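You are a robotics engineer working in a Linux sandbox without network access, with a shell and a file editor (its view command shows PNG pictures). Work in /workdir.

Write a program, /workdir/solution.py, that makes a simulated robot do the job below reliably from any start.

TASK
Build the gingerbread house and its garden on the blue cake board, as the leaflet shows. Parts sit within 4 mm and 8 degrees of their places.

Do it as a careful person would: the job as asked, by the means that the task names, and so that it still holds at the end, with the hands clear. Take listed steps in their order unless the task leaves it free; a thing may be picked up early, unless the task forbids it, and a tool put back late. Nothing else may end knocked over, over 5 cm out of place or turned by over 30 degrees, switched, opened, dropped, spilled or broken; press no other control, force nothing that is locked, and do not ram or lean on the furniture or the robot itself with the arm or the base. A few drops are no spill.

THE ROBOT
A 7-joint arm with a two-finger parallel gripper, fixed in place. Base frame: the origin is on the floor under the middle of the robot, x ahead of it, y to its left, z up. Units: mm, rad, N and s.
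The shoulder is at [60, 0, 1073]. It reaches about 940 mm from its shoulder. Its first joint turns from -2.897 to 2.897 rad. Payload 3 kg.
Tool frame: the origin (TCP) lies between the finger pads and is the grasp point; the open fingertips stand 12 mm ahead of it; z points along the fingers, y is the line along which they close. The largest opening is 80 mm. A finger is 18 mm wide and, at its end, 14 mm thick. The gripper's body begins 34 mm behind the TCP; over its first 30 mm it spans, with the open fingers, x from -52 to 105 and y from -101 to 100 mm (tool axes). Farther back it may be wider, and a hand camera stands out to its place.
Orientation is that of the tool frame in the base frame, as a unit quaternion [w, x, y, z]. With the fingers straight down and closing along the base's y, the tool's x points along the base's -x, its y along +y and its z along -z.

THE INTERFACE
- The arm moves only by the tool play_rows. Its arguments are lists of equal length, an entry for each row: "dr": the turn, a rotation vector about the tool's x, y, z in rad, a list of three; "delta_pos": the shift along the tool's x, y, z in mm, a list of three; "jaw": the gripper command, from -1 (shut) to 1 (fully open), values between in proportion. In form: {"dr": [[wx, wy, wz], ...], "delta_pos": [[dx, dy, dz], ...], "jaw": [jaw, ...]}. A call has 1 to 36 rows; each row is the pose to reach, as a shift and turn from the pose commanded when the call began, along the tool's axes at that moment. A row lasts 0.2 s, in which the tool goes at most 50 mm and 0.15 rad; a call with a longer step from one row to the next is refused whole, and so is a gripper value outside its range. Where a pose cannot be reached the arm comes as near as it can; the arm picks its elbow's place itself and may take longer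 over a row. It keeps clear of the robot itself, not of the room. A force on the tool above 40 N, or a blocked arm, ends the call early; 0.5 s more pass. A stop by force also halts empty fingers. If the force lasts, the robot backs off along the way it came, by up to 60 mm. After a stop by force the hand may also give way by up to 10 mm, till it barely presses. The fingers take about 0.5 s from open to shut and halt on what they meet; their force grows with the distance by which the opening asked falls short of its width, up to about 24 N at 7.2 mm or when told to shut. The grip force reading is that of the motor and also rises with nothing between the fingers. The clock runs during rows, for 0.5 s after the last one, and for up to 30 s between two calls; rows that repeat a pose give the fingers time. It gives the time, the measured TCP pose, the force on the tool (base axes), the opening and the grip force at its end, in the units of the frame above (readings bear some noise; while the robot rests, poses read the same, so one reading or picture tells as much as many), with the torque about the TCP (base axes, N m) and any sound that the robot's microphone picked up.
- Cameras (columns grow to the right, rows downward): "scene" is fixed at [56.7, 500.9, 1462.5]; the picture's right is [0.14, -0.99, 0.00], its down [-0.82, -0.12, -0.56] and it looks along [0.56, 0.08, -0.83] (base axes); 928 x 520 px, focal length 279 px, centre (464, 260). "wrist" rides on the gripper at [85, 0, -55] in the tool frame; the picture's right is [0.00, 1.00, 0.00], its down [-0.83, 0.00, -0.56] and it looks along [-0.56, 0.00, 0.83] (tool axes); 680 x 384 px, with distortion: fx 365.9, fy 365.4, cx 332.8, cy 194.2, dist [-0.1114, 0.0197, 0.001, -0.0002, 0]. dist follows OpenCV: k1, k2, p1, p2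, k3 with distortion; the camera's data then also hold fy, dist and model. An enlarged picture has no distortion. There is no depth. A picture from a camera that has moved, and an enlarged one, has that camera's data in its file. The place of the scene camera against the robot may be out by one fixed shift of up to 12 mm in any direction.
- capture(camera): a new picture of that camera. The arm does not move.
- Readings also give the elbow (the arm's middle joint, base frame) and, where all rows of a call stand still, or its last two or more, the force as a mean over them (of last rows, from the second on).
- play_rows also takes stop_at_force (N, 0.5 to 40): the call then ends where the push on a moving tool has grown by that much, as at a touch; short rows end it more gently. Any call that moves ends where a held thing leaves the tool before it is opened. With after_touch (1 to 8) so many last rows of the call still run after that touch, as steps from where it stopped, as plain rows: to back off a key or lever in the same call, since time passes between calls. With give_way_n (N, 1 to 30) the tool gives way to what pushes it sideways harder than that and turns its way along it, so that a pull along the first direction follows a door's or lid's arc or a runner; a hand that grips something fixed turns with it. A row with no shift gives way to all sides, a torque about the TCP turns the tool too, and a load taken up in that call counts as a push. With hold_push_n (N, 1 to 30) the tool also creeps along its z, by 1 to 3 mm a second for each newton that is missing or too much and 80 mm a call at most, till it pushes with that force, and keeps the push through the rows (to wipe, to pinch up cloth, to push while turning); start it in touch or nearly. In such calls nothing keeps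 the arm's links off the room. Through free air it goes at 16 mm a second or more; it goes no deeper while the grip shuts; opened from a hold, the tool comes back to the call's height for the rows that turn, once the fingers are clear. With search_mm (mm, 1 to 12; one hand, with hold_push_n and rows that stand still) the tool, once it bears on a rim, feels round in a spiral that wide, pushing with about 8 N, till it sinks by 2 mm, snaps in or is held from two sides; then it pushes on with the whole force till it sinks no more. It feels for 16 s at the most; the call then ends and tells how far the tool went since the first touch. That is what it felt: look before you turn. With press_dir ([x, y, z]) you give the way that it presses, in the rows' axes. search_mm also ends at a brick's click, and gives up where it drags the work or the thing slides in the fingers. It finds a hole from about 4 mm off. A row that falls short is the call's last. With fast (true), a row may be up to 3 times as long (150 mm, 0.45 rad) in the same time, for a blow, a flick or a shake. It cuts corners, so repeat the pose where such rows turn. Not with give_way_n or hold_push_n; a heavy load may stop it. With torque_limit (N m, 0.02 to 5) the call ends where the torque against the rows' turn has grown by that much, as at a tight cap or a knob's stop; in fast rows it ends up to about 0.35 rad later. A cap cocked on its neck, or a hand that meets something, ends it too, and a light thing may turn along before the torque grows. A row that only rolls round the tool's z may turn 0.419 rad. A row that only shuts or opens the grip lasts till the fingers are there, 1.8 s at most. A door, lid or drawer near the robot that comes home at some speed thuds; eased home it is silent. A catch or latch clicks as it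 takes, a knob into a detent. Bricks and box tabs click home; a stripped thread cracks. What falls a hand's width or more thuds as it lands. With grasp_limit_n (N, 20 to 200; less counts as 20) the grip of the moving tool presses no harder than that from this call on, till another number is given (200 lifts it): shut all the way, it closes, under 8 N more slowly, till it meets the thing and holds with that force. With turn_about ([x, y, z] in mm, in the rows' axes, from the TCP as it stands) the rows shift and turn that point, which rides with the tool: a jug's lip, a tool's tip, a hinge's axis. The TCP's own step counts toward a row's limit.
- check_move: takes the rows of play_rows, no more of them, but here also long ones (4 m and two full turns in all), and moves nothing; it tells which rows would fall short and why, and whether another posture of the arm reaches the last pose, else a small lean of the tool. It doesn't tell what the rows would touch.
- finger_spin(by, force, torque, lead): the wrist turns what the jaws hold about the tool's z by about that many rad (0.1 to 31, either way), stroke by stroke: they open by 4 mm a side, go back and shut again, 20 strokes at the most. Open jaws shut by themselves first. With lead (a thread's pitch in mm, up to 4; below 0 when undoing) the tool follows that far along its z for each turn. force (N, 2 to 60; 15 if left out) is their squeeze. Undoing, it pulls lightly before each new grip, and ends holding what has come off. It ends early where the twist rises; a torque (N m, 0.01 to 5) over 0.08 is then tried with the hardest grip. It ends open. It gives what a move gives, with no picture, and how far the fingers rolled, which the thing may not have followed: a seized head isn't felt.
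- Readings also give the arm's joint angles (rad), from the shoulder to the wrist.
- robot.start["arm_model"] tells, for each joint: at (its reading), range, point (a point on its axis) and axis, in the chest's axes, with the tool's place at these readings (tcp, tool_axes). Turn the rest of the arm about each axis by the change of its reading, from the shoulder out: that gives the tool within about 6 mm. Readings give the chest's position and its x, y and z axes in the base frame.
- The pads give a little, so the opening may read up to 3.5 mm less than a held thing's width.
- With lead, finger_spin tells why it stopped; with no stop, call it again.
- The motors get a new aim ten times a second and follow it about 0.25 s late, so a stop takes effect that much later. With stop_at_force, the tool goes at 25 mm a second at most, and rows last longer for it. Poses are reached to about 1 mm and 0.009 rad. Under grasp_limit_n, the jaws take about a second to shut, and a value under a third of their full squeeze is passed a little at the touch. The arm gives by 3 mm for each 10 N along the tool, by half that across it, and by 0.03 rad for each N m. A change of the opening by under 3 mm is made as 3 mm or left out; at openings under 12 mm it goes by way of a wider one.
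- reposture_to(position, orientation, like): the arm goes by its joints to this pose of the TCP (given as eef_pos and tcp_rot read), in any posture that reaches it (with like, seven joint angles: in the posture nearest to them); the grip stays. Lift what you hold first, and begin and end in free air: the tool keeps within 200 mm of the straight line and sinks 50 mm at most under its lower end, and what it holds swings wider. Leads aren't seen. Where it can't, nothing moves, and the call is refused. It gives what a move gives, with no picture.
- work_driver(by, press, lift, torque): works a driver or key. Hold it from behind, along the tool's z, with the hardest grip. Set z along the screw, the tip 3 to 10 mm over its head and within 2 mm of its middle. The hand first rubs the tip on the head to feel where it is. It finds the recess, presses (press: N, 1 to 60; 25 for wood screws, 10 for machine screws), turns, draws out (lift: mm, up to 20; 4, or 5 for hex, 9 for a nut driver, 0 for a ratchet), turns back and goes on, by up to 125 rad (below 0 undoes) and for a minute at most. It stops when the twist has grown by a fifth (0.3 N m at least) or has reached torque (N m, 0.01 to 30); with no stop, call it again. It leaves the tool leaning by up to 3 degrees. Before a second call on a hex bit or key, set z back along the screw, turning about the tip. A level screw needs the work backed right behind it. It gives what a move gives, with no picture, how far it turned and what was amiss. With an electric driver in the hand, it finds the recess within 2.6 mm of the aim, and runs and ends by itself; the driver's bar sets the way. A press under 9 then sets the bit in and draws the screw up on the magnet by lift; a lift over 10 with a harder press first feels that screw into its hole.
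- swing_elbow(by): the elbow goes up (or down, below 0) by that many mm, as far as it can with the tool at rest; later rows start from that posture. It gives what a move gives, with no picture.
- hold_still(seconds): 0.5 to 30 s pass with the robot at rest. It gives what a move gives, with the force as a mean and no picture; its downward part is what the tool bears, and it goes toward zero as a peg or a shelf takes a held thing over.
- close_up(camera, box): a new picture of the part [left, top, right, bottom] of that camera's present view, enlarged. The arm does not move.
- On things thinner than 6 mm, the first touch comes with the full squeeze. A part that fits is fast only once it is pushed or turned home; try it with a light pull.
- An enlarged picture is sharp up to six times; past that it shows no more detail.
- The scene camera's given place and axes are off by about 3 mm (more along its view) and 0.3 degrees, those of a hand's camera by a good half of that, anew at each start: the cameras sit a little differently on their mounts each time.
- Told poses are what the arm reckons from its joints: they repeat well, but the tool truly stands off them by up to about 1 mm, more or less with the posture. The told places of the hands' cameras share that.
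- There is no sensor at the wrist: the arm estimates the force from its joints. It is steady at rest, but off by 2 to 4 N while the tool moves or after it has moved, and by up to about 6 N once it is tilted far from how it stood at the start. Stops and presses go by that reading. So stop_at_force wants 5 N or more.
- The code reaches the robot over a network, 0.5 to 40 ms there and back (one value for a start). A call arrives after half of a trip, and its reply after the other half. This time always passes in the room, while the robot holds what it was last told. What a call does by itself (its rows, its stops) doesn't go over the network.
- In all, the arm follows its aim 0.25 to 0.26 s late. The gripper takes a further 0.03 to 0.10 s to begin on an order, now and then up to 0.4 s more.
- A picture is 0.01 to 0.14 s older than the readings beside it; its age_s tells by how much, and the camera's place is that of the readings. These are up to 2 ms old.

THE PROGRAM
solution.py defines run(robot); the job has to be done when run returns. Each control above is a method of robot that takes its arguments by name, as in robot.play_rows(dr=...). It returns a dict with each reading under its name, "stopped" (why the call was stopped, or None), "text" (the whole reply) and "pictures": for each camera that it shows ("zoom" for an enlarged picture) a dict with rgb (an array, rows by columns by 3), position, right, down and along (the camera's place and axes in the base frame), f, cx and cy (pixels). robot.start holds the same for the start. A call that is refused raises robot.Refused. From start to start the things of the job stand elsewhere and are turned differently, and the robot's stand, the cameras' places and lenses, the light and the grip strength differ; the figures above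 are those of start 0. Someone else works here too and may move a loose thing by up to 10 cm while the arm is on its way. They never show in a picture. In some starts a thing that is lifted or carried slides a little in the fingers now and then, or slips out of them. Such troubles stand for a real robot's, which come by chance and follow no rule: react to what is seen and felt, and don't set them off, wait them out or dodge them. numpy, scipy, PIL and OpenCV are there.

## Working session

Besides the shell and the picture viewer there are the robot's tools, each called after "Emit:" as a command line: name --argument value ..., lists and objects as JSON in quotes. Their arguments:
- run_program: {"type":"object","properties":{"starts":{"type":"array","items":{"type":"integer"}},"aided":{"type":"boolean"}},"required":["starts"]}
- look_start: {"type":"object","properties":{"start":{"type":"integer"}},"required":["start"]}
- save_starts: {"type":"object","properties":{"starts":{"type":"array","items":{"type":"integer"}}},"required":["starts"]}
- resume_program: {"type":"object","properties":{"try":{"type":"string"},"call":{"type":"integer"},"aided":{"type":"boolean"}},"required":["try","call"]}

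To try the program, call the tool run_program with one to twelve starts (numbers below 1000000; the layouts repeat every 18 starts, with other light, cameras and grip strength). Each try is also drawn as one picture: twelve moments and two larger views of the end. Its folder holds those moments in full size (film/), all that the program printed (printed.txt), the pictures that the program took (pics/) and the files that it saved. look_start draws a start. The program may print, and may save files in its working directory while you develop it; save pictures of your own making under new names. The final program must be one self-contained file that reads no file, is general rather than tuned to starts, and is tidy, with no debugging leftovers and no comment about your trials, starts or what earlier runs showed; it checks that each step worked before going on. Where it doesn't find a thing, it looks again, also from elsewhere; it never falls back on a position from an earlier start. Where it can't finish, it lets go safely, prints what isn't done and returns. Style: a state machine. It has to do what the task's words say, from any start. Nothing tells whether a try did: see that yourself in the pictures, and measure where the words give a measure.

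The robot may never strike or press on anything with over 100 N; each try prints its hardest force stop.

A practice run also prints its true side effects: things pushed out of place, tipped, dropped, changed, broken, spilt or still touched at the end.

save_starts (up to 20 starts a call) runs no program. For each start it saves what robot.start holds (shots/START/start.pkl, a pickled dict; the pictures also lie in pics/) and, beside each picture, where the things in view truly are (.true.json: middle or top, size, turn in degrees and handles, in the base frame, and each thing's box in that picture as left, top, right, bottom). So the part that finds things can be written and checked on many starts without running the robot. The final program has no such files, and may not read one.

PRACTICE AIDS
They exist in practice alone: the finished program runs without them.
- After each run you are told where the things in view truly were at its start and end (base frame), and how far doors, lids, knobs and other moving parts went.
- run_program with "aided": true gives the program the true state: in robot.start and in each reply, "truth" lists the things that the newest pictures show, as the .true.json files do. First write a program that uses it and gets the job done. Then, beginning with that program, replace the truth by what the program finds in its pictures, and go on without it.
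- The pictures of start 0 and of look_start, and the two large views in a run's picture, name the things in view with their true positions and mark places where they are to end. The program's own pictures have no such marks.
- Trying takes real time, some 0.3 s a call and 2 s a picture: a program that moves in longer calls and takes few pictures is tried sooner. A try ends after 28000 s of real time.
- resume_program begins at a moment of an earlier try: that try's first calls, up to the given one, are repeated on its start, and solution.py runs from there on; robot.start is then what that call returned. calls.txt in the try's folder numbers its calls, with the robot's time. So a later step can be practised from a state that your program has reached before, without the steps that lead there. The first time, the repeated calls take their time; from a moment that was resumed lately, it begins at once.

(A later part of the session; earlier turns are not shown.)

```bash
cd /workdir; ls; wc -l src/*.py; ls runs | tail -20; cat src/a_geometry.py src/b_shapes.py
```

```text
data
dev
m.png
m0.png
m1.png
m2.png
mont.py
pics
runs
shots
solution.py
src
src_bak1
src_bak2
src_bak3
src_bak4
src_bak5
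src_bak6
src_bak7
src_bak8
start0
  302 src/a_geometry.py
  169 src/b_shapes.py
  363 src/c_vision.py
  223 src/d_arm.py
  364 src/e_plan.py
  184 src/f_table.py
  439 src/g_job.py
 2044 total
037_start124
037_start125
038_start130
038_start131
038_start132
038_start133
038_start134
038_start135
038_start136
038_start137
038_start138
038_start139
038_start140
038_start141
039_start142
039_start143
039_start144
039_start145
039_start146
039_start147
"""Builds the gingerbread house and its garden on the cake board, in the leaflet's order.

Every thing is known by its shape, and found by fitting that shape to the pictures of
the hand's camera. Lengths are in mm and angles in rad; a pose is a 4 x 4 matrix.
"""
import functools
import heapq
import itertools
from dataclasses import dataclass, replace

import cv2
import numpy as np
from scipy.spatial import KDTree
from scipy.spatial.distance import cdist
from scipy.spatial.transform import Rotation

# ---------------------------------------------------------------------------- geometry

X, Y, Z = np.eye(3)
rad = np.radians


def pose(position=(0, 0, 0), turn=(0, 0, 0)):
    """The pose with this position and this rotation vector or matrix."""
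    T = np.eye(4)
    turn = np.asarray(turn, float)
    T[:3, :3] = turn if turn.ndim == 2 else Rotation.from_rotvec(turn).as_matrix()
    T[:3, 3] = position
    return T


def turned(axis, angle):
    return pose(turn=np.multiply(axis, angle))


def inverse(T):
    return pose(-T[:3, :3].T @ T[:3, 3], T[:3, :3].T)


def apply(T, points):
    return np.asarray(points, float) @ T[:3, :3].T + T[:3, 3]


def shifted(T, shift):
    """The pose T moved along the base's axes."""
    return pose(shift) @ T


def twist(T):
    return np.r_[T[:3, 3], Rotation.from_matrix(T[:3, :3]).as_rotvec()]


def squared(T):
    """The pose T without the rounding errors that its axes have gathered."""
    return pose(*np.split(twist(T), 2))


def gap(A, B):
    """The distance and the angle between two poses."""
    step = twist(inverse(A) @ B)
    return np.linalg.norm(step[:3]), np.linalg.norm(step[3:])


def between(A, B, share):
    step = twist(inverse(A) @ B) * share
    return A @ pose(step[:3], step[3:])


def heading(vector):
    return np.arctan2(vector[1], vector[0])


def wrapped(angle):
    return (angle + np.pi) % (2 * np.pi) - np.pi


def unit(vectors):
    return vectors / np.maximum(np.linalg.norm(vectors, axis=-1, keepdims=True), 1e-9)


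class Solid:
    """A convex solid of one material, spanned by two rings with equally many corners."""

    def __init__(self, first, second, material):
        first, second = np.asarray(first, float), np.asarray(second, float)
        self.material = material
        self.corners = np.vstack([first, second])
        first_next, second_next = np.roll(first, -1, 0), np.roll(second, -1, 0)
        normals = unit(np.vstack([np.cross(second_next - first, second - first_next),
                                  np.cross(first, first_next).sum(0),
                                  np.cross(second, second_next).sum(0)]))
        anchors = np.vstack([first, first[0], second[0]])
        normals *= np.sign(((anchors - self.corners.mean(0)) * normals).sum(1))[:, None]
        self.planes = np.c_[normals, (normals * anchors).sum(1)]
        sides, caps = normals[:-2], np.repeat(normals[-2:, None], len(first), 1)
        # An edge is its two ends and the normals of the two faces that meet in it.
        self.edges = np.vstack([np.stack([first, first_next, sides, caps[0]], 1),
                                np.stack([second, second_next, sides, caps[1]], 1),
                                np.stack([first, second, sides, np.roll(sides, 1, 0)], 1)])


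def slab(outline, y0, y1, material):
    """A convex outline in x and z, drawn out along y."""
    return Solid([(x, y0, z) for x, z in outline], [(x, y1, z) for x, z in outline], material)


def block(x0, x1, y0, y1, z0, z1, material):
    return slab([(x0, z0), (x1, z0), (x1, z1), (x0, z1)], y0, y1, material)


def mirrored(outline):
    return [(-x, z) for x, z in outline]


def symmetric(half):
    """The whole outline of a right half that is given from the bottom up."""
    return list(half) + [(-x, z) for x, z in half[::-1] if x]


def lathed(profile, material, sides=16):
    """A convex body of revolution from its (radius, z) profile."""
    angles = np.arange(sides) * 2 * np.pi / sides
    rings = [np.c_[r * np.cos(angles), r * np.sin(angles), np.full(sides, z)] for r, z in profile]
    return [Solid(a, b, material) for a, b in zip(rings, rings[1:])]


def bead(start, end, height, chamfer):
    """The cross-section of a rail: upright sides under a chamfered top."""
    inset, drop = chamfer
    return [(start, 0), (end, 0), (end, height - drop), (end - inset, height),
            (start + inset, height), (start, height - drop)]


def rail(x0, x1, y0, y1, height, chamfer, material):
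    """A straight rail that runs along the longer side of its footprint."""
    if y1 - y0 > x1 - x0:
        return slab(bead(x0, x1, height, chamfer), y0, y1, material)
    section = bead(y0, y1, height, chamfer)
    return Solid([(x0, y, z) for y, z in section], [(x1, y, z) for y, z in section], material)


def socket(x, y, half_x, half_y, width, height, chamfer, material):
    """Four rails round a rectangular opening."""
    return ([rail(x - half_x, x + half_x, y0, y0 + width, height, chamfer, material)
             for y0 in (y - half_y - width, y + half_y)]
            + [rail(x0, x0 + width, y - half_y - width, y + half_y + width, height, chamfer, material)
               for x0 in (x - half_x - width, x + half_x)])


def collar(x, y, inner, outer, height, chamfer, material, sides=16):
    """A rail bent into a ring."""
    section = bead(inner, outer, height, chamfer)
    cuts = [[(x + r * np.cos(a), y + r * np.sin(a), z) for r, z in section]
            for a in np.linspace(0, 2 * np.pi, sides + 1)]
    return [Solid(a, b, material) for a, b in zip(cuts, cuts[1:])]


def piping(strokes, half_thickness):
    """Icing lines on both faces of a flat part: the ends and the face's normal of each piece."""
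    return [[(a[0], side * half_thickness, a[1]), (b[0], side * half_thickness, b[1]), side * Y]
            for side in (-1, 1) for stroke in strokes for a, b in zip(stroke, stroke[1:])]


def arc(x, z, radius, start, end, pieces):
    return [(x + radius * np.cos(a), z + radius * np.sin(a)) for a in np.linspace(start, end, pieces + 1)]


def window(x, z, half_x, half_z):
    return ([[(x - half_x, z + k * half_z), (x + half_x, z + k * half_z)] for k in (-1, 0, 1)]
            + [[(x + k * half_x, z - half_z), (x + k * half_x, z + half_z)] for k in (-1, 0, 1)])


def along_pieces(pieces, spacing):
    """Points at about equal spacing on straight pieces: the piece and the share of its length."""
    lengths = np.linalg.norm(pieces[:, 1] - pieces[:, 0], axis=1)
    marks = np.arange(spacing / 2, lengths.sum(), spacing)
    ends = np.cumsum(lengths)
    piece = np.searchsorted(ends, marks)
    margin = np.minimum(0.5, 0.8 / lengths[piece])
    return piece, np.clip(1 - (ends[piece] - marks) / lengths[piece], margin, 1 - margin)


class Shape:
    """A union of convex solids, with the icing lines that are drawn on it."""

    def __init__(self, solids, lines=()):
        self.solids = solids
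        self.planes = np.tile([0.0, 0.0, 0.0, 1e6], (len(solids), max(len(s.planes) for s in solids), 1))
        for planes, solid in zip(self.planes, solids):
            planes[:len(solid.planes)] = solid.planes
        self.centres = np.array([(s.corners.min(0) + s.corners.max(0)) / 2 for s in solids])
        self.radii = np.array([np.linalg.norm(s.corners - c, axis=1).max() for s, c in zip(solids, self.centres)])
        self.materials = np.array([s.material for s in solids])
        self.edges = np.vstack([s.edges for s in solids])
        self.lines = np.array(lines, float).reshape(-1, 3, 3)
        self.corners = np.vstack([s.corners for s in solids])
        self.centre, self.half = (self.corners.min(0) + self.corners.max(0)) / 2, np.ptp(self.corners, axis=0) / 2
        self.radius = np.linalg.norm(self.corners - self.centre, axis=1).max()

    def wires(self):
        """Points all along the edges."""
        piece, share = along_pieces(self.edges, 3.0)
        starts, ends = self.edges[piece, 0], self.edges[piece, 1]
        points = np.vstack([self.corners, starts + share[:, None] * (ends - starts)])
        return points[np.unique(np.round(points / 1.5), axis=0, return_index=True)[1]]

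    def squashed(self, frame, share):
        """The shape pressed to a share of its width along a frame's y."""
        M = frame @ np.diag([1, share, 1, 1]) @ inverse(frame)
        return Shape([Solid(*np.split(apply(M, s.corners), 2), s.material) for s in self.solids],
                     [(*apply(M, line[:2]), line[2]) for line in self.lines])

    def distance(self, points, limit):
        """How near the points come to the solids, up to the limit; below 0 is inside."""
        points = points[(np.abs(points - self.centre) < self.half + limit).all(1)]
        if not len(points):
            return limit
        point, solid = np.nonzero(cdist(points, self.centres) < self.radii + limit)
        outside = np.einsum('ijk,ik->ij', self.planes[solid, :, :3], points[point]) - self.planes[solid, :, 3]
        return outside.max(1).min(initial=limit)

    def meet(self, origin, rays):
        """Where unit rays from one origin enter the solids: ray, distance, material, normal."""
        offsets = self.centres - origin
        ray, solid = np.nonzero((offsets ** 2).sum(1) - (rays @ offsets.T) ** 2 < self.radii ** 2)
        room = (self.planes[..., 3] - self.planes[..., :3] @ origin)[solid]
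        rate = np.einsum('ijk,ik->ij', self.planes[solid, :, :3], rays[ray]) + 1e-12
        reach = room / rate
        entries = np.where(rate < 0, reach, -np.inf)
        face = entries.argmax(1)
        entry = entries[np.arange(len(face)), face]
        hit = (entry > 0) & (entry < np.where(rate > 0, reach, np.inf).min(1))
        return ray[hit], entry[hit], self.materials[solid[hit]], self.planes[solid[hit], face[hit], :3]


def lying(shape, turn, level):
    """The pose at the origin in which a shape, so turned, rests on a level."""
    return pose((0, 0, level - apply(turn, shape.corners)[:, 2].min())) @ turn


NOWHERE = pose((0, 0, -5000))


class Body:
    """A shape at a pose. A body that stands on a carrier goes along when that is moved."""

    def __init__(self, shape, T=NOWHERE, carrier=None):
        self.shape = shape
        self.put(T, carrier)

    def put(self, T, carrier):
        self.carrier = carrier
        self.T = T

    @property
    def T(self):
        return self.carrier.T @ self.local if self.carrier else self.local

    @T.setter
    def T(self, T):
        self.local = inverse(self.carrier.T) @ T if self.carrier else T

    @property
    def centre(self):
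        return apply(self.T, self.shape.centre)

    @property
    def found(self):
        return bool(self.T[2, 3] > 0)


def clearance(body, others, limit):
    """The narrowest gap between a body and the others, up to the limit."""
    least, centre, back = limit, body.centre, inverse(body.T)
    for other in others:
        if np.linalg.norm(other.centre - centre) < body.shape.radius + other.shape.radius + limit:
            T = back @ other.T
            least = min(least, other.shape.distance(apply(inverse(T), body.shape.corners), limit))
            if (np.abs(apply(T, other.shape.centre) - body.shape.centre)
                    < body.shape.half + np.abs(T[:3, :3]) @ other.shape.half + limit).all():
                least = min(least, body.shape.distance(apply(T, other.shape.wires), limit))
    return least


def cast(bodies, origin, rays):
    """What each unit ray meets first: distance, index of the body, material and normal."""
    depth, owner = np.full(len(rays), np.inf), np.full(len(rays), -1)
    material, normal = np.full(len(rays), -1), np.zeros((len(rays), 3))
    for index, body in enumerate(bodies):
        offset = body.centre - origin
        near = np.flatnonzero(offset @ offset - (rays @ offset) ** 2 < body.shape.radius ** 2)
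        if not len(near):
            continue
        R = body.T[:3, :3]
        ray, entry, stuff, facing = body.shape.meet(apply(inverse(body.T), origin), rays[near] @ R)
        order = np.argsort(-entry)
        order = order[entry[order] < depth[near[ray[order]]]]
        ray = near[ray[order]]
        depth[ray], owner[ray], material[ray], normal[ray] = entry[order], index, stuff[order], facing[order] @ R.T
    return depth, owner, material, normal


# ------------------------------------------------------------------------------ the kit
# A part's origin is the middle of its foot; x runs along it and y through it.

(WHITE, BLUE, GINGER, WOOD, DARK_GREEN, PALE_GREEN, PINK, CHOCOLATE, RED, YELLOW, PURPLE, ORANGE,
 CLOTH, CREAM, BLACK, STEEL) = range(16)

TABLE_TOP = 740.0
BOARD_TOP = TABLE_TOP + 14
RACK_TOP = TABLE_TOP + 10
TRAY_FLOOR = TABLE_TOP + 4
EAVE, RIDGE = (66.5, 53.1), (0, 105)    # the ends of a gable's slope

# Places on the board; x runs along the house's front and y to its back.
HOUSE_Y, DOOR_Y = 40.5, -21.2
TREES = [(-107.5, -24.9), (107.5, -24.9)]
GUMDROPS = [(-46.2, -52.1), (0, -56.1), (46.2, -52.1)]
FENCES = [(-78.4, -92.25), (78.4, -92.25)]
STICKS = [(-24.1, -92.2), (24.1, -92.2)]


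def board_shape():
    chamfer, solids = (2, 2), [block(-145, 145, -115, 115, -14, 0, BLUE)]
    solids += socket(0, HOUSE_Y, 55.6, 45.6, 6, 12.5, chamfer, WHITE)
    solids += socket(0, HOUSE_Y, 41.9, 31.9, 6, 12.5, chamfer, WHITE)
    solids += socket(0, DOOR_Y, 15.8, 4.0, 6, 9.4, chamfer, WHITE)
    for x, y in TREES:
        solids += [rail(x - 9.3, x + 9.3, y0, y0 + 6, 10.5, chamfer, WHITE) for y0 in (y - 32.7, y + 26.7)]
        solids += [rail(x0, x0 + 6, y0, y0 + 21.9, 10.5, chamfer, WHITE)
                   for x0 in (x - 9.35, x + 3.35) for y0 in (y - 26.6, y + 4.7)]
    for x, y in FENCES:
        solids += socket(x, y, 30.8, 3.85, 6, 9.4, chamfer, WHITE)
    for x, y in STICKS:
        solids += collar(x, y, 6.5, 11.4, 15.3, (1.5, 2), WHITE)
    for x, y in GUMDROPS:
        solids += collar(x, y, 11.1, 14.8, 6.8, (1.25, 1.5), WHITE)
    return Shape(solids)


def gable_shape():
    hook = [(66.7, 43.9), (76.8, 56.5), (71.7, 60), EAVE]
    outlines = [symmetric([(54.75, 0), (54.75, 41)]), symmetric([(54.75, 41), hook[0], EAVE, RIDGE]),
                hook, mirrored(hook)]
    strokes = [[(-52.75, 58.3), (0, 99.85), (52.75, 58.3)], arc(0, 74.8, 9, 0, 2 * np.pi, 12),
               *window(-35, 35.7, 8, 10), *window(35, 35.7, 8, 10)]
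    return Shape([slab(outline, -3.5, 3.5, GINGER) for outline in outlines], piping(strokes, 3.85))


def wall_shape():
    return Shape([block(-37, 37, -3.5, 3.5, 0, 58, GINGER)], piping(window(0, 31.5, 13, 10), 3.7))


def door_shape():
    outline = [(-14.7, 0), (14.7, 0)] + arc(0, 32.15, 14.7, 0, np.pi, 8)
    strokes = [arc(0, 31.8, 11.1, 0, np.pi, 6), [(0, 10), (0, 35)]]
    return Shape([slab(outline, -3.5, 3.5, CHOCOLATE)], piping(strokes, 3.5))


def roof_shape():
    """A roof panel, lying flat; its x points to the eave."""
    solids = [block(-41.35, 41.35, -60, 60, 0, 6.1, GINGER), block(-4.2, 20.8, -13.6, 13.6, 6.1, 24.8, GINGER),
              block(-6.2, 23, -15.15, 15.15, 24.8, 25.9, WHITE)]
    rows = [[(x + 7 * abs(np.sin(np.pi * k / 4)), 4 * k - 56, 6.95) for k in range(29)]
            for x in np.arange(-33.9, 30, 15)]
    return Shape(solids, [(a, b, Z) for row in rows for a, b in zip(row, row[1:])])


def chimney_shape():
    leg = [(0, 15), (20.8, 0), (20.8, 16.3), (13.75, 21.6), (0, 21.6)]
    solids = [slab(outline, -12.8, 12.8, RED)
              for outline in (leg, mirrored(leg), symmetric([(13.75, 21.6), (13.75, 43)]))]
    return Shape(solids + [block(-15, 15, -13.9, 13.9, 43, 45.3, WHITE)],
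                 piping([[(-11, z), (11, z)] for z in (27, 34)], 13))


def tree_shape(whole, halves, material):
    """A slotted tree, from the outlines of its whole tiers and of the right halves of its slit ones."""
    outlines = [symmetric(half) for half in whole] + halves + [mirrored(half) for half in halves]
    strokes = [[(side * 7.2, z), (side * x, z - 3)] for side in (-1, 1)
               for x, z in ((22, 16.6), (18, 33.5), (14, 53))]
    return Shape([slab(outline, -3, 3, material) for outline in outlines], piping(strokes, 2.8))


def dark_tree_shape():
    return tree_shape([[(26, 0), (26, 10.8), (16.75, 28.3)], [(21.7, 28.3), (19, 34.1)]],
                      [[(3.7, 34.1), (19, 34.1), (12, 48.5), (3.7, 48.5)],
                       [(3.7, 48.5), (16.75, 48.5), (9.35, 70), (3.7, 70)]], DARK_GREEN)


def pale_tree_shape():
    return tree_shape([[(18.4, 36), (12, 48.5)], [(16.75, 48.5), (9.35, 70), (2.2, 78)]],
                      [[(3.7, 0), (26, 0), (26, 10.8), (16.75, 28.3), (3.7, 28.3)],
                       [(3.7, 28.3), (21.7, 28.3), (18.4, 36), (3.7, 36)]], PALE_GREEN)


def gumdrop_shape(material):
    return Shape(lathed([(10, 0), (10, 13), (8.3, 17.8), (4.5, 21.1)], material))


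def fence_shape():
    half = 29.85 / 4
    pickets = half * np.array([-3, -1, 1, 3])
    solids = [slab([(x - half, 0), (x + half, 0), (x + half, 30.4), (x, 34.8), (x - half, 30.4)], -3.5, 3.5, PINK)
              for x in pickets]
    return Shape(solids, piping([[(-27, 20.5), (27, 20.5)]] + [[(x, 9), (x, 29)] for x in pickets], 4))


def stick_shape():
    return Shape(lathed([(6, 0), (6, 56)], WHITE))


# The rack's slots, from the door's: for each kind of part their half length, half width and places.
RACK_SLOTS = {
    'gable': (57, 5.1, [(-68, 212), (-108, 265)]),
    'wall': (39.1, 5.1, [(-32, 159), (-144, 159)]),
    'door': (17, 5.1, [(0, 0)]),
    'dark tree': (27.9, 4.7, [(-78, 53), (-168, 53)]),
    'pale tree': (27.9, 4.7, [(-78, 106), (-168, 106)]),
    'fence': (32, 5.1, [(-78, 0), (-168, 0)]),
    'candy stick': (7.1, 7.1, [(0, 53), (0, 106)]),
}


def rack_shape():
    solids = [block(-212.65, 36.55, -24.85, 294.4, -10, 0, WOOD)]
    for half_x, half_y, places in RACK_SLOTS.values():
        for x, y in places:
            solids += (collar(x, y, half_x, 12.1, 12.1, (1.5, 2), WOOD, 12) if half_x == half_y
                       else socket(x, y, half_x, half_y, 5, 10.6, (1.5, 2), WOOD))
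    return Shape(solids)


def tray_shape():
    rim = [(0, 0), (2, 0), (8, 9.5), (6.5, 12), (3, 12), (0, 4)]
    mitres = [[(x * (105.5 + out), y * (149.5 + out), z) for out, z in rim]
              for x, y in ((1, 1), (-1, 1), (-1, -1), (1, -1), (1, 1))]
    return Shape([block(-106, 106, -150, 150, 0, 4, CREAM)]
                 + [Solid(a, b, STEEL) for a, b in zip(mitres, mitres[1:])])


def leaflet_shape():
    """The sheet leans back from its foot; the blue plan is printed in its lower right corner."""
    lean = turned(X, -rad(29))

    def sheet(x0, x1, z0, z1, y, material):
        faces = [apply(lean, [(x0, at, z0), (x1, at, z0), (x1, at, z1), (x0, at, z1)]) for at in (y, 3)]
        return Solid(*faces, material)
    return Shape([sheet(-211, 211, 0, 303, 0, WHITE), sheet(107, 195, 11, 80, -0.1, BLUE)])


@functools.cache
def hand_shape(opening):
    """The gripper with its camera and the wrist, in the tool frame."""
    def ring(half_x, y0, y1, z):
        return [(-half_x, y0, z), (half_x, y0, z), (half_x, y1, z), (-half_x, y1, z)]

    solids = [Solid(ring(19, -101, 101, -34), ring(26, -101, 101, -70), STEEL),
              block(-31, 31, -101, 101, -110, -70, STEEL), block(-52, -28, -26, 26, -82, -46, STEEL),
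              block(-46, 46, -88, 46, -152, -100, STEEL), block(-62, 62, -62, 62, -290, -152, STEEL),
              slab([(95, -50), (111, -69), (91, -84), (77, -64)], -13, 13, BLACK),
              slab([(30, -88), (80, -66), (88, -80), (30, -102)], -6, 6, BLACK)]
    for side in (-1, 1):
        y = side * (opening / 2 + np.array([0, 10, 14.5, 6, 15, 26]))
        solids += [Solid(ring(9, y[0], y[1], 12), ring(9, y[0], y[1], -6), BLACK),
                   Solid(ring(9, y[1], y[2], 12), ring(9, y[1], y[2], -6), STEEL),
                   Solid(ring(9, y[3], y[2], -6), ring(10.5, y[4], y[5], -24), STEEL),
                   Solid(ring(10.5, y[4], y[5], -24), ring(10.5, y[4], y[5], -34), STEEL)]
    return Shape(solids)
```

```bash
cd /workdir; cat src/c_vision.py
```

```text
# ------------------------------------------------------------------------------ vision

# The tone of each material in white light.
TONES = np.float32([
    (4.80, 0.00, 0.00), (4.55, -0.42, -0.04), (4.05, 1.00, -0.02), (4.30, 0.56, -0.06),
    (3.75, -0.06, -0.45), (4.15, 0.37, -0.51), (4.40, 0.39, 0.23), (3.60, 0.48, 0.02),
    (3.85, 1.16, 0.42), (4.40, 1.48, -0.61), (4.25, -0.20, 0.65), (4.30, 1.58, -0.18),
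    (4.60, 0.02, -0.14), (4.85, 0.17, -0.03), (3.65, 0.00, 0.00), (4.65, -0.02, 0.00)])
TO_TONES = np.float32([[1 / 3, 1, 0.5], [1 / 3, 0, -1], [1 / 3, -1, 0.5]])
TONE_WEIGHTS = np.float32([
    np.linalg.inv(np.diag([0.55, 0.1, 0.04]) ** 2 + np.outer(hue, hue) * 0.17 ** 2 + np.eye(3) * (hue @ hue) * 0.04 ** 2)
    for hue in TONES * [0, 1, 1]])
TABLE = Body(Shape([block(-600, 1500, -600, 1500, -10, 0, CLOTH)]), pose((0, 0, TABLE_TOP)))
CHANCE = np.random.default_rng(0)


def tones(rgb):
    """Log brightness and two log colour ratios; shade changes only the first."""
    return np.log(np.asarray(rgb, np.float32) + 6) @ TO_TONES


def likeness(seen, material, slack=1.7):
    """How well tones agree with the colour of a material, from 0 to 1."""
    off = seen - TONES[material]
    return np.exp(-0.5 * ((off[..., None, :] @ TONE_WEIGHTS[material])[..., 0, :] * off).sum(-1) / slack ** 2)


class View:
    """A picture without distortion, the pose of the camera, and the hand as it stood."""

    def __init__(self, picture, hand, correction=np.eye(4), gains=(1, 1, 1)):
        axes = Rotation.from_matrix(np.c_[picture['right'], picture['down'], picture['along']])
        self.told = pose(picture['position'], axes.as_matrix())
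        self.hand = hand
        self.focal = picture['f']
        self.middle = np.array([picture['cx'], picture['cy']])
        self.rgb = picture['rgb']
        self.size = np.array(self.rgb.shape[1::-1])
        self.adjust(correction, gains)

    def adjust(self, correction, gains):
        self.T = self.told @ correction
        self.smooth = cv2.GaussianBlur(self.rgb.astype(np.float32), (0, 0), 0.7) * np.float32(gains)

    @property
    def origin(self):
        return self.T[:3, 3]

    def project(self, points):
        """The pixels of points of the base frame, and their depths."""
        local = (points - self.origin) @ self.T[:3, :3]
        depth = np.maximum(local[..., 2], 1e-3)
        return self.middle + self.focal * local[..., :2] / depth[..., None], depth

    def rays(self, pixels):
        flat = (pixels - self.middle) / self.focal
        return unit(np.c_[flat, np.ones(len(flat))]) @ self.T[:3, :3].T

    def on_level(self, pixels, height):
        """The points at this height that the pixels show."""
        rays = self.rays(pixels)
        return self.origin + rays * ((height - self.origin[2]) / np.minimum(rays[:, 2], -1e-3))[:, None]

    def holds(self, pixels, margin=0):
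        return ((pixels > margin) & (pixels < self.size - margin)).all(-1)

    def sample(self, pixels):
        grid = np.float32(pixels - 0.5)
        return cv2.remap(self.smooth, grid[..., 0], grid[..., 1], cv2.INTER_LINEAR, borderMode=cv2.BORDER_REPLICATE)

    def compare(self, bodies, step):
        """A grid of pixels, the tones seen there, and the material and the distance that should be there."""
        grid = np.mgrid[step // 2:self.size[1]:step, step // 2:self.size[0]:step][::-1].transpose(1, 2, 0) + 0.5
        depth, _, material, _ = cast([self.hand, *bodies], self.origin, self.rays(grid.reshape(-1, 2)))
        without_icing = cv2.erode(self.smooth, np.ones((3, 3)))[step // 2::step, step // 2::step]
        return grid, tones(without_icing), material.reshape(grid.shape[:2]), depth.reshape(grid.shape[:2])


class Marks:
    """The points of a body's edges and icing lines that a view should show, each with the
    places across it at which the picture does show such an edge or line."""

    CHOICES = 5

    def __init__(self, view, body, others, reach, count=700):
        self.view, self.body = view, body
        shape, bodies = body.shape, [body, view.hand] + [other for other in others if other is not body]
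        eye = apply(inverse(body.T), view.origin)
        facing = np.einsum('ijk,ik->ij', shape.edges[:, 2:], unit(eye - shape.edges[:, 0]))
        sharp = (shape.edges[:, 2] * shape.edges[:, 3]).sum(1) < 0.6
        grounded = (shape.edges[:, :2, 2] == 0).all(1)
        edges = np.flatnonzero((facing.max(1) > 0) & ((facing.min(1) <= 0) | sharp | grounded))
        lines = np.flatnonzero((shape.lines[:, 2] * unit(eye - shape.lines[:, 0])).sum(1) > 0.3)
        self.source = np.r_[edges, len(shape.edges) + lines]
        pieces = np.vstack([shape.edges[edges, :2], shape.lines[lines, :2]])
        total = np.linalg.norm(pieces[:, 1] - pieces[:, 0], axis=1).sum()
        piece, share = along_pieces(pieces, max(0.7, total / (2.5 * count)))
        course = pieces[piece, 1] - pieces[piece, 0]
        points = pieces[piece, 0] + share[:, None] * course
        pixels, depth = view.project(apply(body.T, points))
        tangents = view.project(apply(body.T, points + 0.1 * unit(course)))[0] - pixels
        scale = depth / view.focal
        kept = np.flatnonzero(view.holds(pixels, 5) & (np.linalg.norm(tangents, axis=1) * scale > 0.015))
        normals = unit(tangents[kept]) @ np.array([[0, 1], [-1, 0]])
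        aside = normals * (0.35 / scale[kept])[:, None]
        spots = np.vstack([pixels[kept], pixels[kept] - aside, pixels[kept] + aside])
        met, owner, material, normal = (a.reshape(3, len(kept), *a.shape[1:])
                                        for a in cast(bodies, view.origin, view.rays(spots)))
        distance = np.linalg.norm(points[kept] - eye, axis=1)
        is_line = piece[kept] >= len(edges)
        differ = material[1] != material[2]
        folded = ((normal[1] * normal[2]).sum(1) < 0.6) | (np.abs(np.minimum(met[1], 1e4) - np.minimum(met[2], 1e4)) > 6)
        own = (owner[1:] == 0).any(0) & (met[1:].max(0) > distance - 3)
        shown = (met[0] > distance - 0.4) & np.where(is_line, (owner == 0).all(0), own & (differ | folded))
        kept, normals = kept[shown], normals[shown]
        self.source, self.share = self.source[piece[kept]], share[kept]
        self.points, self.pixels, self.normals, self.scale = points[kept], pixels[kept], normals, scale[kept]
        self.is_line, self.sides = is_line[shown], material[1:, shown]
        self.own_side = (owner[1:] == 0)[:, shown]
        self.weights = np.where(self.is_line | differ[shown], 1.0, 0.25)
        # The marks of one edge share its error, so a long edge tells little more than a short one.
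        self.shares = 1 / (1 + np.bincount(self.source)[self.source] / 15) if len(kept) else np.zeros(0)
        self.outward = (self.own_side[0] * 1.0 - self.own_side[1]) * ~self.is_line
        self.offsets, self.qualities = self._candidates(reach)

    def __len__(self):
        return len(self.points)

    def _candidates(self, reach):
        """For each point, the best offsets along its normal in mm, and their qualities."""
        if not len(self):
            return np.zeros((2, 0, self.CHOICES))
        stride = np.maximum(0.8, 0.12 / self.scale)
        half = int(np.clip(reach / np.median(stride * self.scale), 4, 90))
        steps = np.arange(-half - 12, half + 13)
        pixels = self.pixels[:, None] + self.normals[:, None] * (stride[:, None] * steps)[..., None]
        tangents = self.normals[:, None, ::-1] * [1.5, -1.5]
        colours = sum(self.view.sample(pixels + k * tangents) for k in (-1, 0, 1)) / 3
        profile = tones(colours)
        rows, inner = np.arange(len(self))[:, None], np.arange(11, len(steps) - 11)[None]

        def at(shift, values=profile):
            return values[rows, inner + shift]

        before, after = (at(-2) + at(-3) + at(-4)) / 3, (at(2) + at(3) + at(4)) / 3
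        weigh = np.float32([0.5, 1, 1])
        step = (after - before) * weigh
        height = np.linalg.norm(step, axis=-1)
        first, second = self.sides[0][:, None], self.sides[1][:, None]
        expected = (TONES[second] - TONES[first]) * weigh
        extent = np.linalg.norm(expected, axis=-1)
        known = (first != second) & (self.sides.min(0) >= 0)[:, None]
        agreement = np.clip((unit(step) * unit(expected)).sum(-1), 0, 1) ** 2
        as_expected = known * agreement * np.clip(height / np.maximum(0.5 * extent, 0.08), 0, 1)
        inside = np.where(self.own_side[0][:, None], likeness(before, first), 0) \
            + np.where(self.own_side[1][:, None], likeness(after, second), 0)
        inside = np.sqrt(inside / np.maximum(self.own_side.sum(0), 1)[:, None])
        outside = np.where(self.own_side[0][:, None], likeness(after, first), likeness(before, second))
        anyhow = np.where(first == second, np.clip(height / 0.08, 0, 1) * np.sqrt(outside),
                          np.clip(height / 0.25, 0, 1) * (1 - 0.8 * outside) * np.where(known, 0.5, 0.9))
        quality = inside * np.maximum(as_expected, anyhow)
        slope = np.linalg.norm(at(1, colours) + at(2, colours) - at(-1, colours) - at(-2, colours), axis=-1)

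        width = np.clip(np.round(1.7 / (stride * self.scale)), 2, 11).astype(int)[:, None]
        core = (at(0) + at(width // 3) + at(-(width // 3)) + at(width // 2) + at(-(width // 2)))[..., 0] / 5
        flanks = at(width), at(-width)
        ridge = core - np.maximum(flanks[0][..., 0], flanks[1][..., 0])
        icing = np.clip(ridge / np.where(first == PINK, 0.08, 0.3), 0, 1) \
            * np.sqrt(np.maximum(likeness(flanks[0], first), likeness(flanks[1], first)))
        quality = np.where(self.is_line[:, None], icing, quality)
        slope = np.where(self.is_line[:, None], core - (flanks[0] + flanks[1])[..., 0] / 2, slope)

        left, middle, right = slope[:, :-2], slope[:, 1:-1], slope[:, 2:]
        peaks = (middle >= left) & (middle > right) & self.view.holds(pixels[:, 12:-12], 3)
        quality = quality[:, 1:-1] * peaks
        places = steps[12:-12] + np.clip(0.5 * (right - left) / np.maximum(2 * middle - left - right, 1e-6), -1, 1)
        best = np.argsort(-quality, axis=1)[:, :self.CHOICES]
        return places[rows, best] * (stride * self.scale)[:, None], quality[rows, best]

    def rates(self, pivot):
        """How far each point moves across its edge for a small twist of the body about the pivot."""
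        points = apply(self.body.T, self.points)
        local = apply(inverse(self.view.T), points)
        across = np.c_[self.normals, -(self.normals * local[:, :2]).sum(1) / local[:, 2]]
        across = across @ self.view.T[:3, :3].T @ pivot[:3, :3]
        return np.c_[across, np.cross(apply(inverse(pivot), points), across)]


class Evidence:
    """The marks of several bodies and views, to be explained by one small change."""

    def __init__(self, marks):
        self.offsets = np.vstack([m.offsets for m in marks])
        self.weights = np.concatenate([m.weights for m in marks])
        self.qualities = np.vstack([m.qualities for m in marks]) * self.weights[:, None]
        self.shares = np.concatenate([m.shares for m in marks])
        self.blur = 0.6 * np.concatenate([m.scale for m in marks])

    def agreement(self, moves, tolerance):
        """How well each candidate of each mark agrees with these moves of the marks."""
        misses = (self.offsets - moves[..., None]) / np.hypot(tolerance, self.blur)[:, None]
        return self.qualities * np.exp(-0.5 * misses ** 2)

    def explain(self, rates, spread, spent, reach):
        """The change that explains the marks best, given its usual spread and how much of it is spent."""
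        change = np.zeros(len(spread))
        if reach > 2.5:
            stride = np.minimum(spread, 0.5 * reach / np.sqrt((rates ** 2).mean(0) + 1e-12))
            tries = CHANCE.normal(size=(500, len(spread))) * stride * np.linspace(0, 1, 500)[:, None] ** 0.3
            gains = [self.agreement(rates @ attempt, reach / 7).max(1).sum() for attempt in tries]
            change = tries[np.argmax(gains - 0.5 * (((tries + spent) / spread) ** 2).sum(1))]
        rows = np.arange(len(rates))
        for tolerance in np.geomspace(max(reach / 5, 0.5), max(reach / 15, 0.3), 7):
            agreement = self.agreement(rates @ change, tolerance)
            best = agreement.argmax(1)
            weighted = rates.T * agreement[rows, best] * self.shares / (2 * (tolerance ** 2 + self.blur ** 2))
            change = np.linalg.solve(weighted @ rates + np.diag(spread ** -2.0),
                                     weighted @ self.offsets[rows, best] - spent / spread ** 2)
        return change

    def support(self, moves):
        """The share of the marks that the pictures bear out."""
        return np.minimum(self.agreement(moves, 0.6).max(1) / 0.5, self.weights).sum() / (self.weights.sum() + 5)


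def fit(body, views, others, spread, reach, riders=(), frame=None):
    """Moves a body to where the views show it and its riders, and tells how well they bear it out.

    spread is the usual error of its pose as a twist in the frame, by default its own;
    reach is how far its edges may be off."""
    # The seventh unknown is how much fatter than its shape the body looks.
    spread = np.r_[np.maximum(spread, 1e-6), 0.3]
    frame = body.T if frame is None else frame
    anchor, spent = inverse(body.T) @ frame, np.zeros(7)
    while True:
        marks = [Marks(view, shown, [*others, body, *riders], reach, 700 if shown is body else 100)
                 for view in views for shown in (body, *riders)]
        if sum(map(len, marks)) < 8:
            return 0.0
        pivot, evidence = body.T @ anchor, Evidence(marks)
        rates = np.vstack([np.c_[m.rates(pivot), m.outward] for m in marks])
        change = evidence.explain(rates, spread, spent, reach)
        body.T = squared(pivot @ pose(change[:3], change[3:6]) @ inverse(anchor))
        spent[:6] = twist(inverse(frame) @ body.T @ anchor)
        if reach <= 2.5:
            return evidence.support(rates @ change)
        reach = max(reach / 2.5, 2)


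def calibrate(board, views, others):
    """Fits the board and the camera's seat on the hand together; returns the camera's correction."""
    spread = np.r_[5, 5, 0.02, [3] * 3, [0.006] * 3, np.tile([0.4] * 3 + [0.001] * 3, len(views))]
    spent = np.zeros(len(spread))
    for reach in (8, 5, 3, 2, 2):
        marks = [Marks(view, board, others, reach, 500) for view in views]
        blocks = []
        for index, m in enumerate(marks):
            own = np.zeros((len(m), len(views), 6))
            own[:, index] = -m.rates(m.view.T)
            blocks.append(np.c_[m.rates(board.T)[:, [0, 1, 5]], own[:, index], own.reshape(len(m), 6 * len(views))])
        change = Evidence(marks).explain(np.vstack(blocks), spread, spent, reach)
        spent += change
        board.T = board.T @ pose((*change[:2], 0), Z * change[2])
        correction = pose(spent[3:6], spent[6:9])
        for view, wobble in zip(views, spent[9:].reshape(-1, 6)):
            view.T = view.told @ correction @ pose(wobble[:3], wobble[3:])
    return correction


def white_balance(board, views):
    """The gains of red, green and blue that give the board its usual tone."""
    seen = np.vstack([seen[material == BLUE] for _, seen, material, _ in (view.compare([board], 6) for view in views)])
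    return np.exp((TONES[BLUE] - np.median(seen, 0)) @ np.linalg.inv(TO_TONES))


def probes(bodies, count=400):
    """Points all over a group of bodies, in the first one's frame, with the way they face and their material."""
    back = inverse(bodies[0].T)
    group = [Body(body.shape, back @ body.T) for body in bodies]
    corners = np.vstack([apply(body.T, body.shape.corners) for body in group])
    found = []
    for way in unit(np.array([way for way in itertools.product((-1, 0, 1), repeat=3) if any(way)], float)):
        origin = corners.mean(0) + 2000 * way
        rays = unit(CHANCE.uniform(corners.min(0), corners.max(0), (500, 3)) - origin)
        depth, _, material, normal = cast(group, origin, rays)
        hit = material >= 0
        found.append(np.c_[origin + rays[hit] * depth[hit, None], unit(normal[hit] + way), material[hit]])
    found = np.vstack(found)
    materials = found[:, 6].astype(int)
    share = np.bincount(materials)[materials] ** -0.6
    chosen = CHANCE.choice(len(found), count, False, share / share.sum())
    return found[chosen, :3], found[chosen, 3:6], materials[chosen]


def spun(vectors, angles):
    cos, sin = np.cos(angles), np.sin(angles)
    x, y, z = np.moveaxis(vectors, -1, 0)
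    return np.stack([cos * x - sin * y, sin * x + cos * y, z], -1)


def search(bodies, rests, views, known, middle, within, turn=np.pi, wanted=4):
    """The poses in which a group of bodies best explains colours that the known bodies do not.

    rests are the poses in which it may stand or lie at the origin. From one of them it is
    turned by up to turn, and shifted to within a distance of the middle."""
    points, ways, materials = probes(bodies)
    kinds, kind = np.unique(materials, return_inverse=True)
    points = np.array([apply(rest, points) for rest in rests])
    ways = np.array([ways @ rest[:3, :3].T for rest in rests])
    step, seeds, maps, tries = 2, 500, [], []
    for view in views:
        grid, seen, material, depth = view.compare(known, step)
        explained = np.maximum(likeness(seen, material) * (material >= 0), 0.25)
        ground = view.on_level(grid.reshape(-1, 2), RACK_TOP).reshape(seen.shape)
        near = np.linalg.norm((ground - middle)[..., :2], axis=-1) < within
        gains = np.array([np.minimum(likeness(seen, k, 1.3) - explained, near) for k in kinds])
        if list(kinds) == [WHITE]:
            # Much else is white too; a candy stick is told by the red stripes that go with it.
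            stripes = np.maximum(likeness(seen, RED), likeness(seen, PINK)) - explained
            patch = np.ones([round(16 * view.focal / np.linalg.norm(view.origin - middle) / step)] * 2)
            both = np.minimum(cv2.dilate(gains[0], patch), cv2.dilate(stripes, patch))
            gains[0] = np.minimum(np.maximum(gains[0], stripes) * 2, both * 2)
        maps.append((gains, depth))
        # Each first try lays one probe on a pixel of its colour.
        for index in np.flatnonzero((gains > 0.3).any((1, 2)) & ((kinds != WHITE) | (len(kinds) == 1))):
            rest, angles = CHANCE.integers(len(rests), size=seeds), CHANCE.uniform(-turn, turn, seeds)
            offsets = spun(points[rest, CHANCE.choice(np.flatnonzero(kind == index), seeds)], angles)
            spots = view.on_level(CHANCE.choice(grid[gains[index] > 0.3], seeds), offsets[:, 2])
            tries.append(np.c_[(spots - offsets)[:, :2], angles, rest])
    if not tries:
        return []

    def scores(some):
        rest, angles = some[:, 3].astype(int), some[:, 2:3]
        spots, facing = spun(points[rest], angles) + some[:, None, :3] * [1, 1, 0], spun(ways[rest], angles)
        total = 0
        for view, (gains, depth) in zip(views, maps):
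            pixels, distance = view.project(spots)[0], np.linalg.norm(view.origin - spots, axis=-1)
            column, row = np.moveaxis(np.clip(pixels, 0, view.size - 2).astype(int) // step, -1, 0)
            shown = view.holds(pixels, 2) & (distance < depth[row, column] + 8)
            frontal = np.maximum((facing * (view.origin - spots)).sum(-1) / distance, 0) ** 2
            total = total + (shown * frontal * gains[kind, row, column]).mean(1)
        return total

    radius, leaders = bodies[0].shape.radius, []
    score, tries = np.concatenate([scores(some) for some in tries]), np.vstack(tries)
    for index in np.argsort(-score):
        x, y, angle, rest = (tries[leaders] - tries[index]).T
        if ((np.hypot(x, y) > radius / 2) | (np.abs(wrapped(angle)) > 0.6) | (rest != 0)).all():
            leaders.append(index)
        if len(leaders) == 3 * wanted:
            break
    tries = tries[leaders]
    for stride in np.geomspace(0.25, 0.015, 10):
        steps = CHANCE.normal(size=(len(tries), 24, 4)) * [radius, radius, 1.5, 0] * stride
        steps[:, 0] = 0
        near = tries[:, None] + steps
        score = scores(near.reshape(-1, 4)).reshape(len(tries), -1)
        tries, score = near[np.arange(len(tries)), score.argmax(1)], score.max(1)
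    merits = 1 - 0.5 * (score.max() - score) / max(score.max(), 0.02)
    return [(merit, pose((x, y, 0), Z * angle) @ rests[int(rest)])
            for merit, (x, y, angle, rest) in sorted(zip(merits, tries), key=lambda pair: -pair[0])[:wanted]]
```

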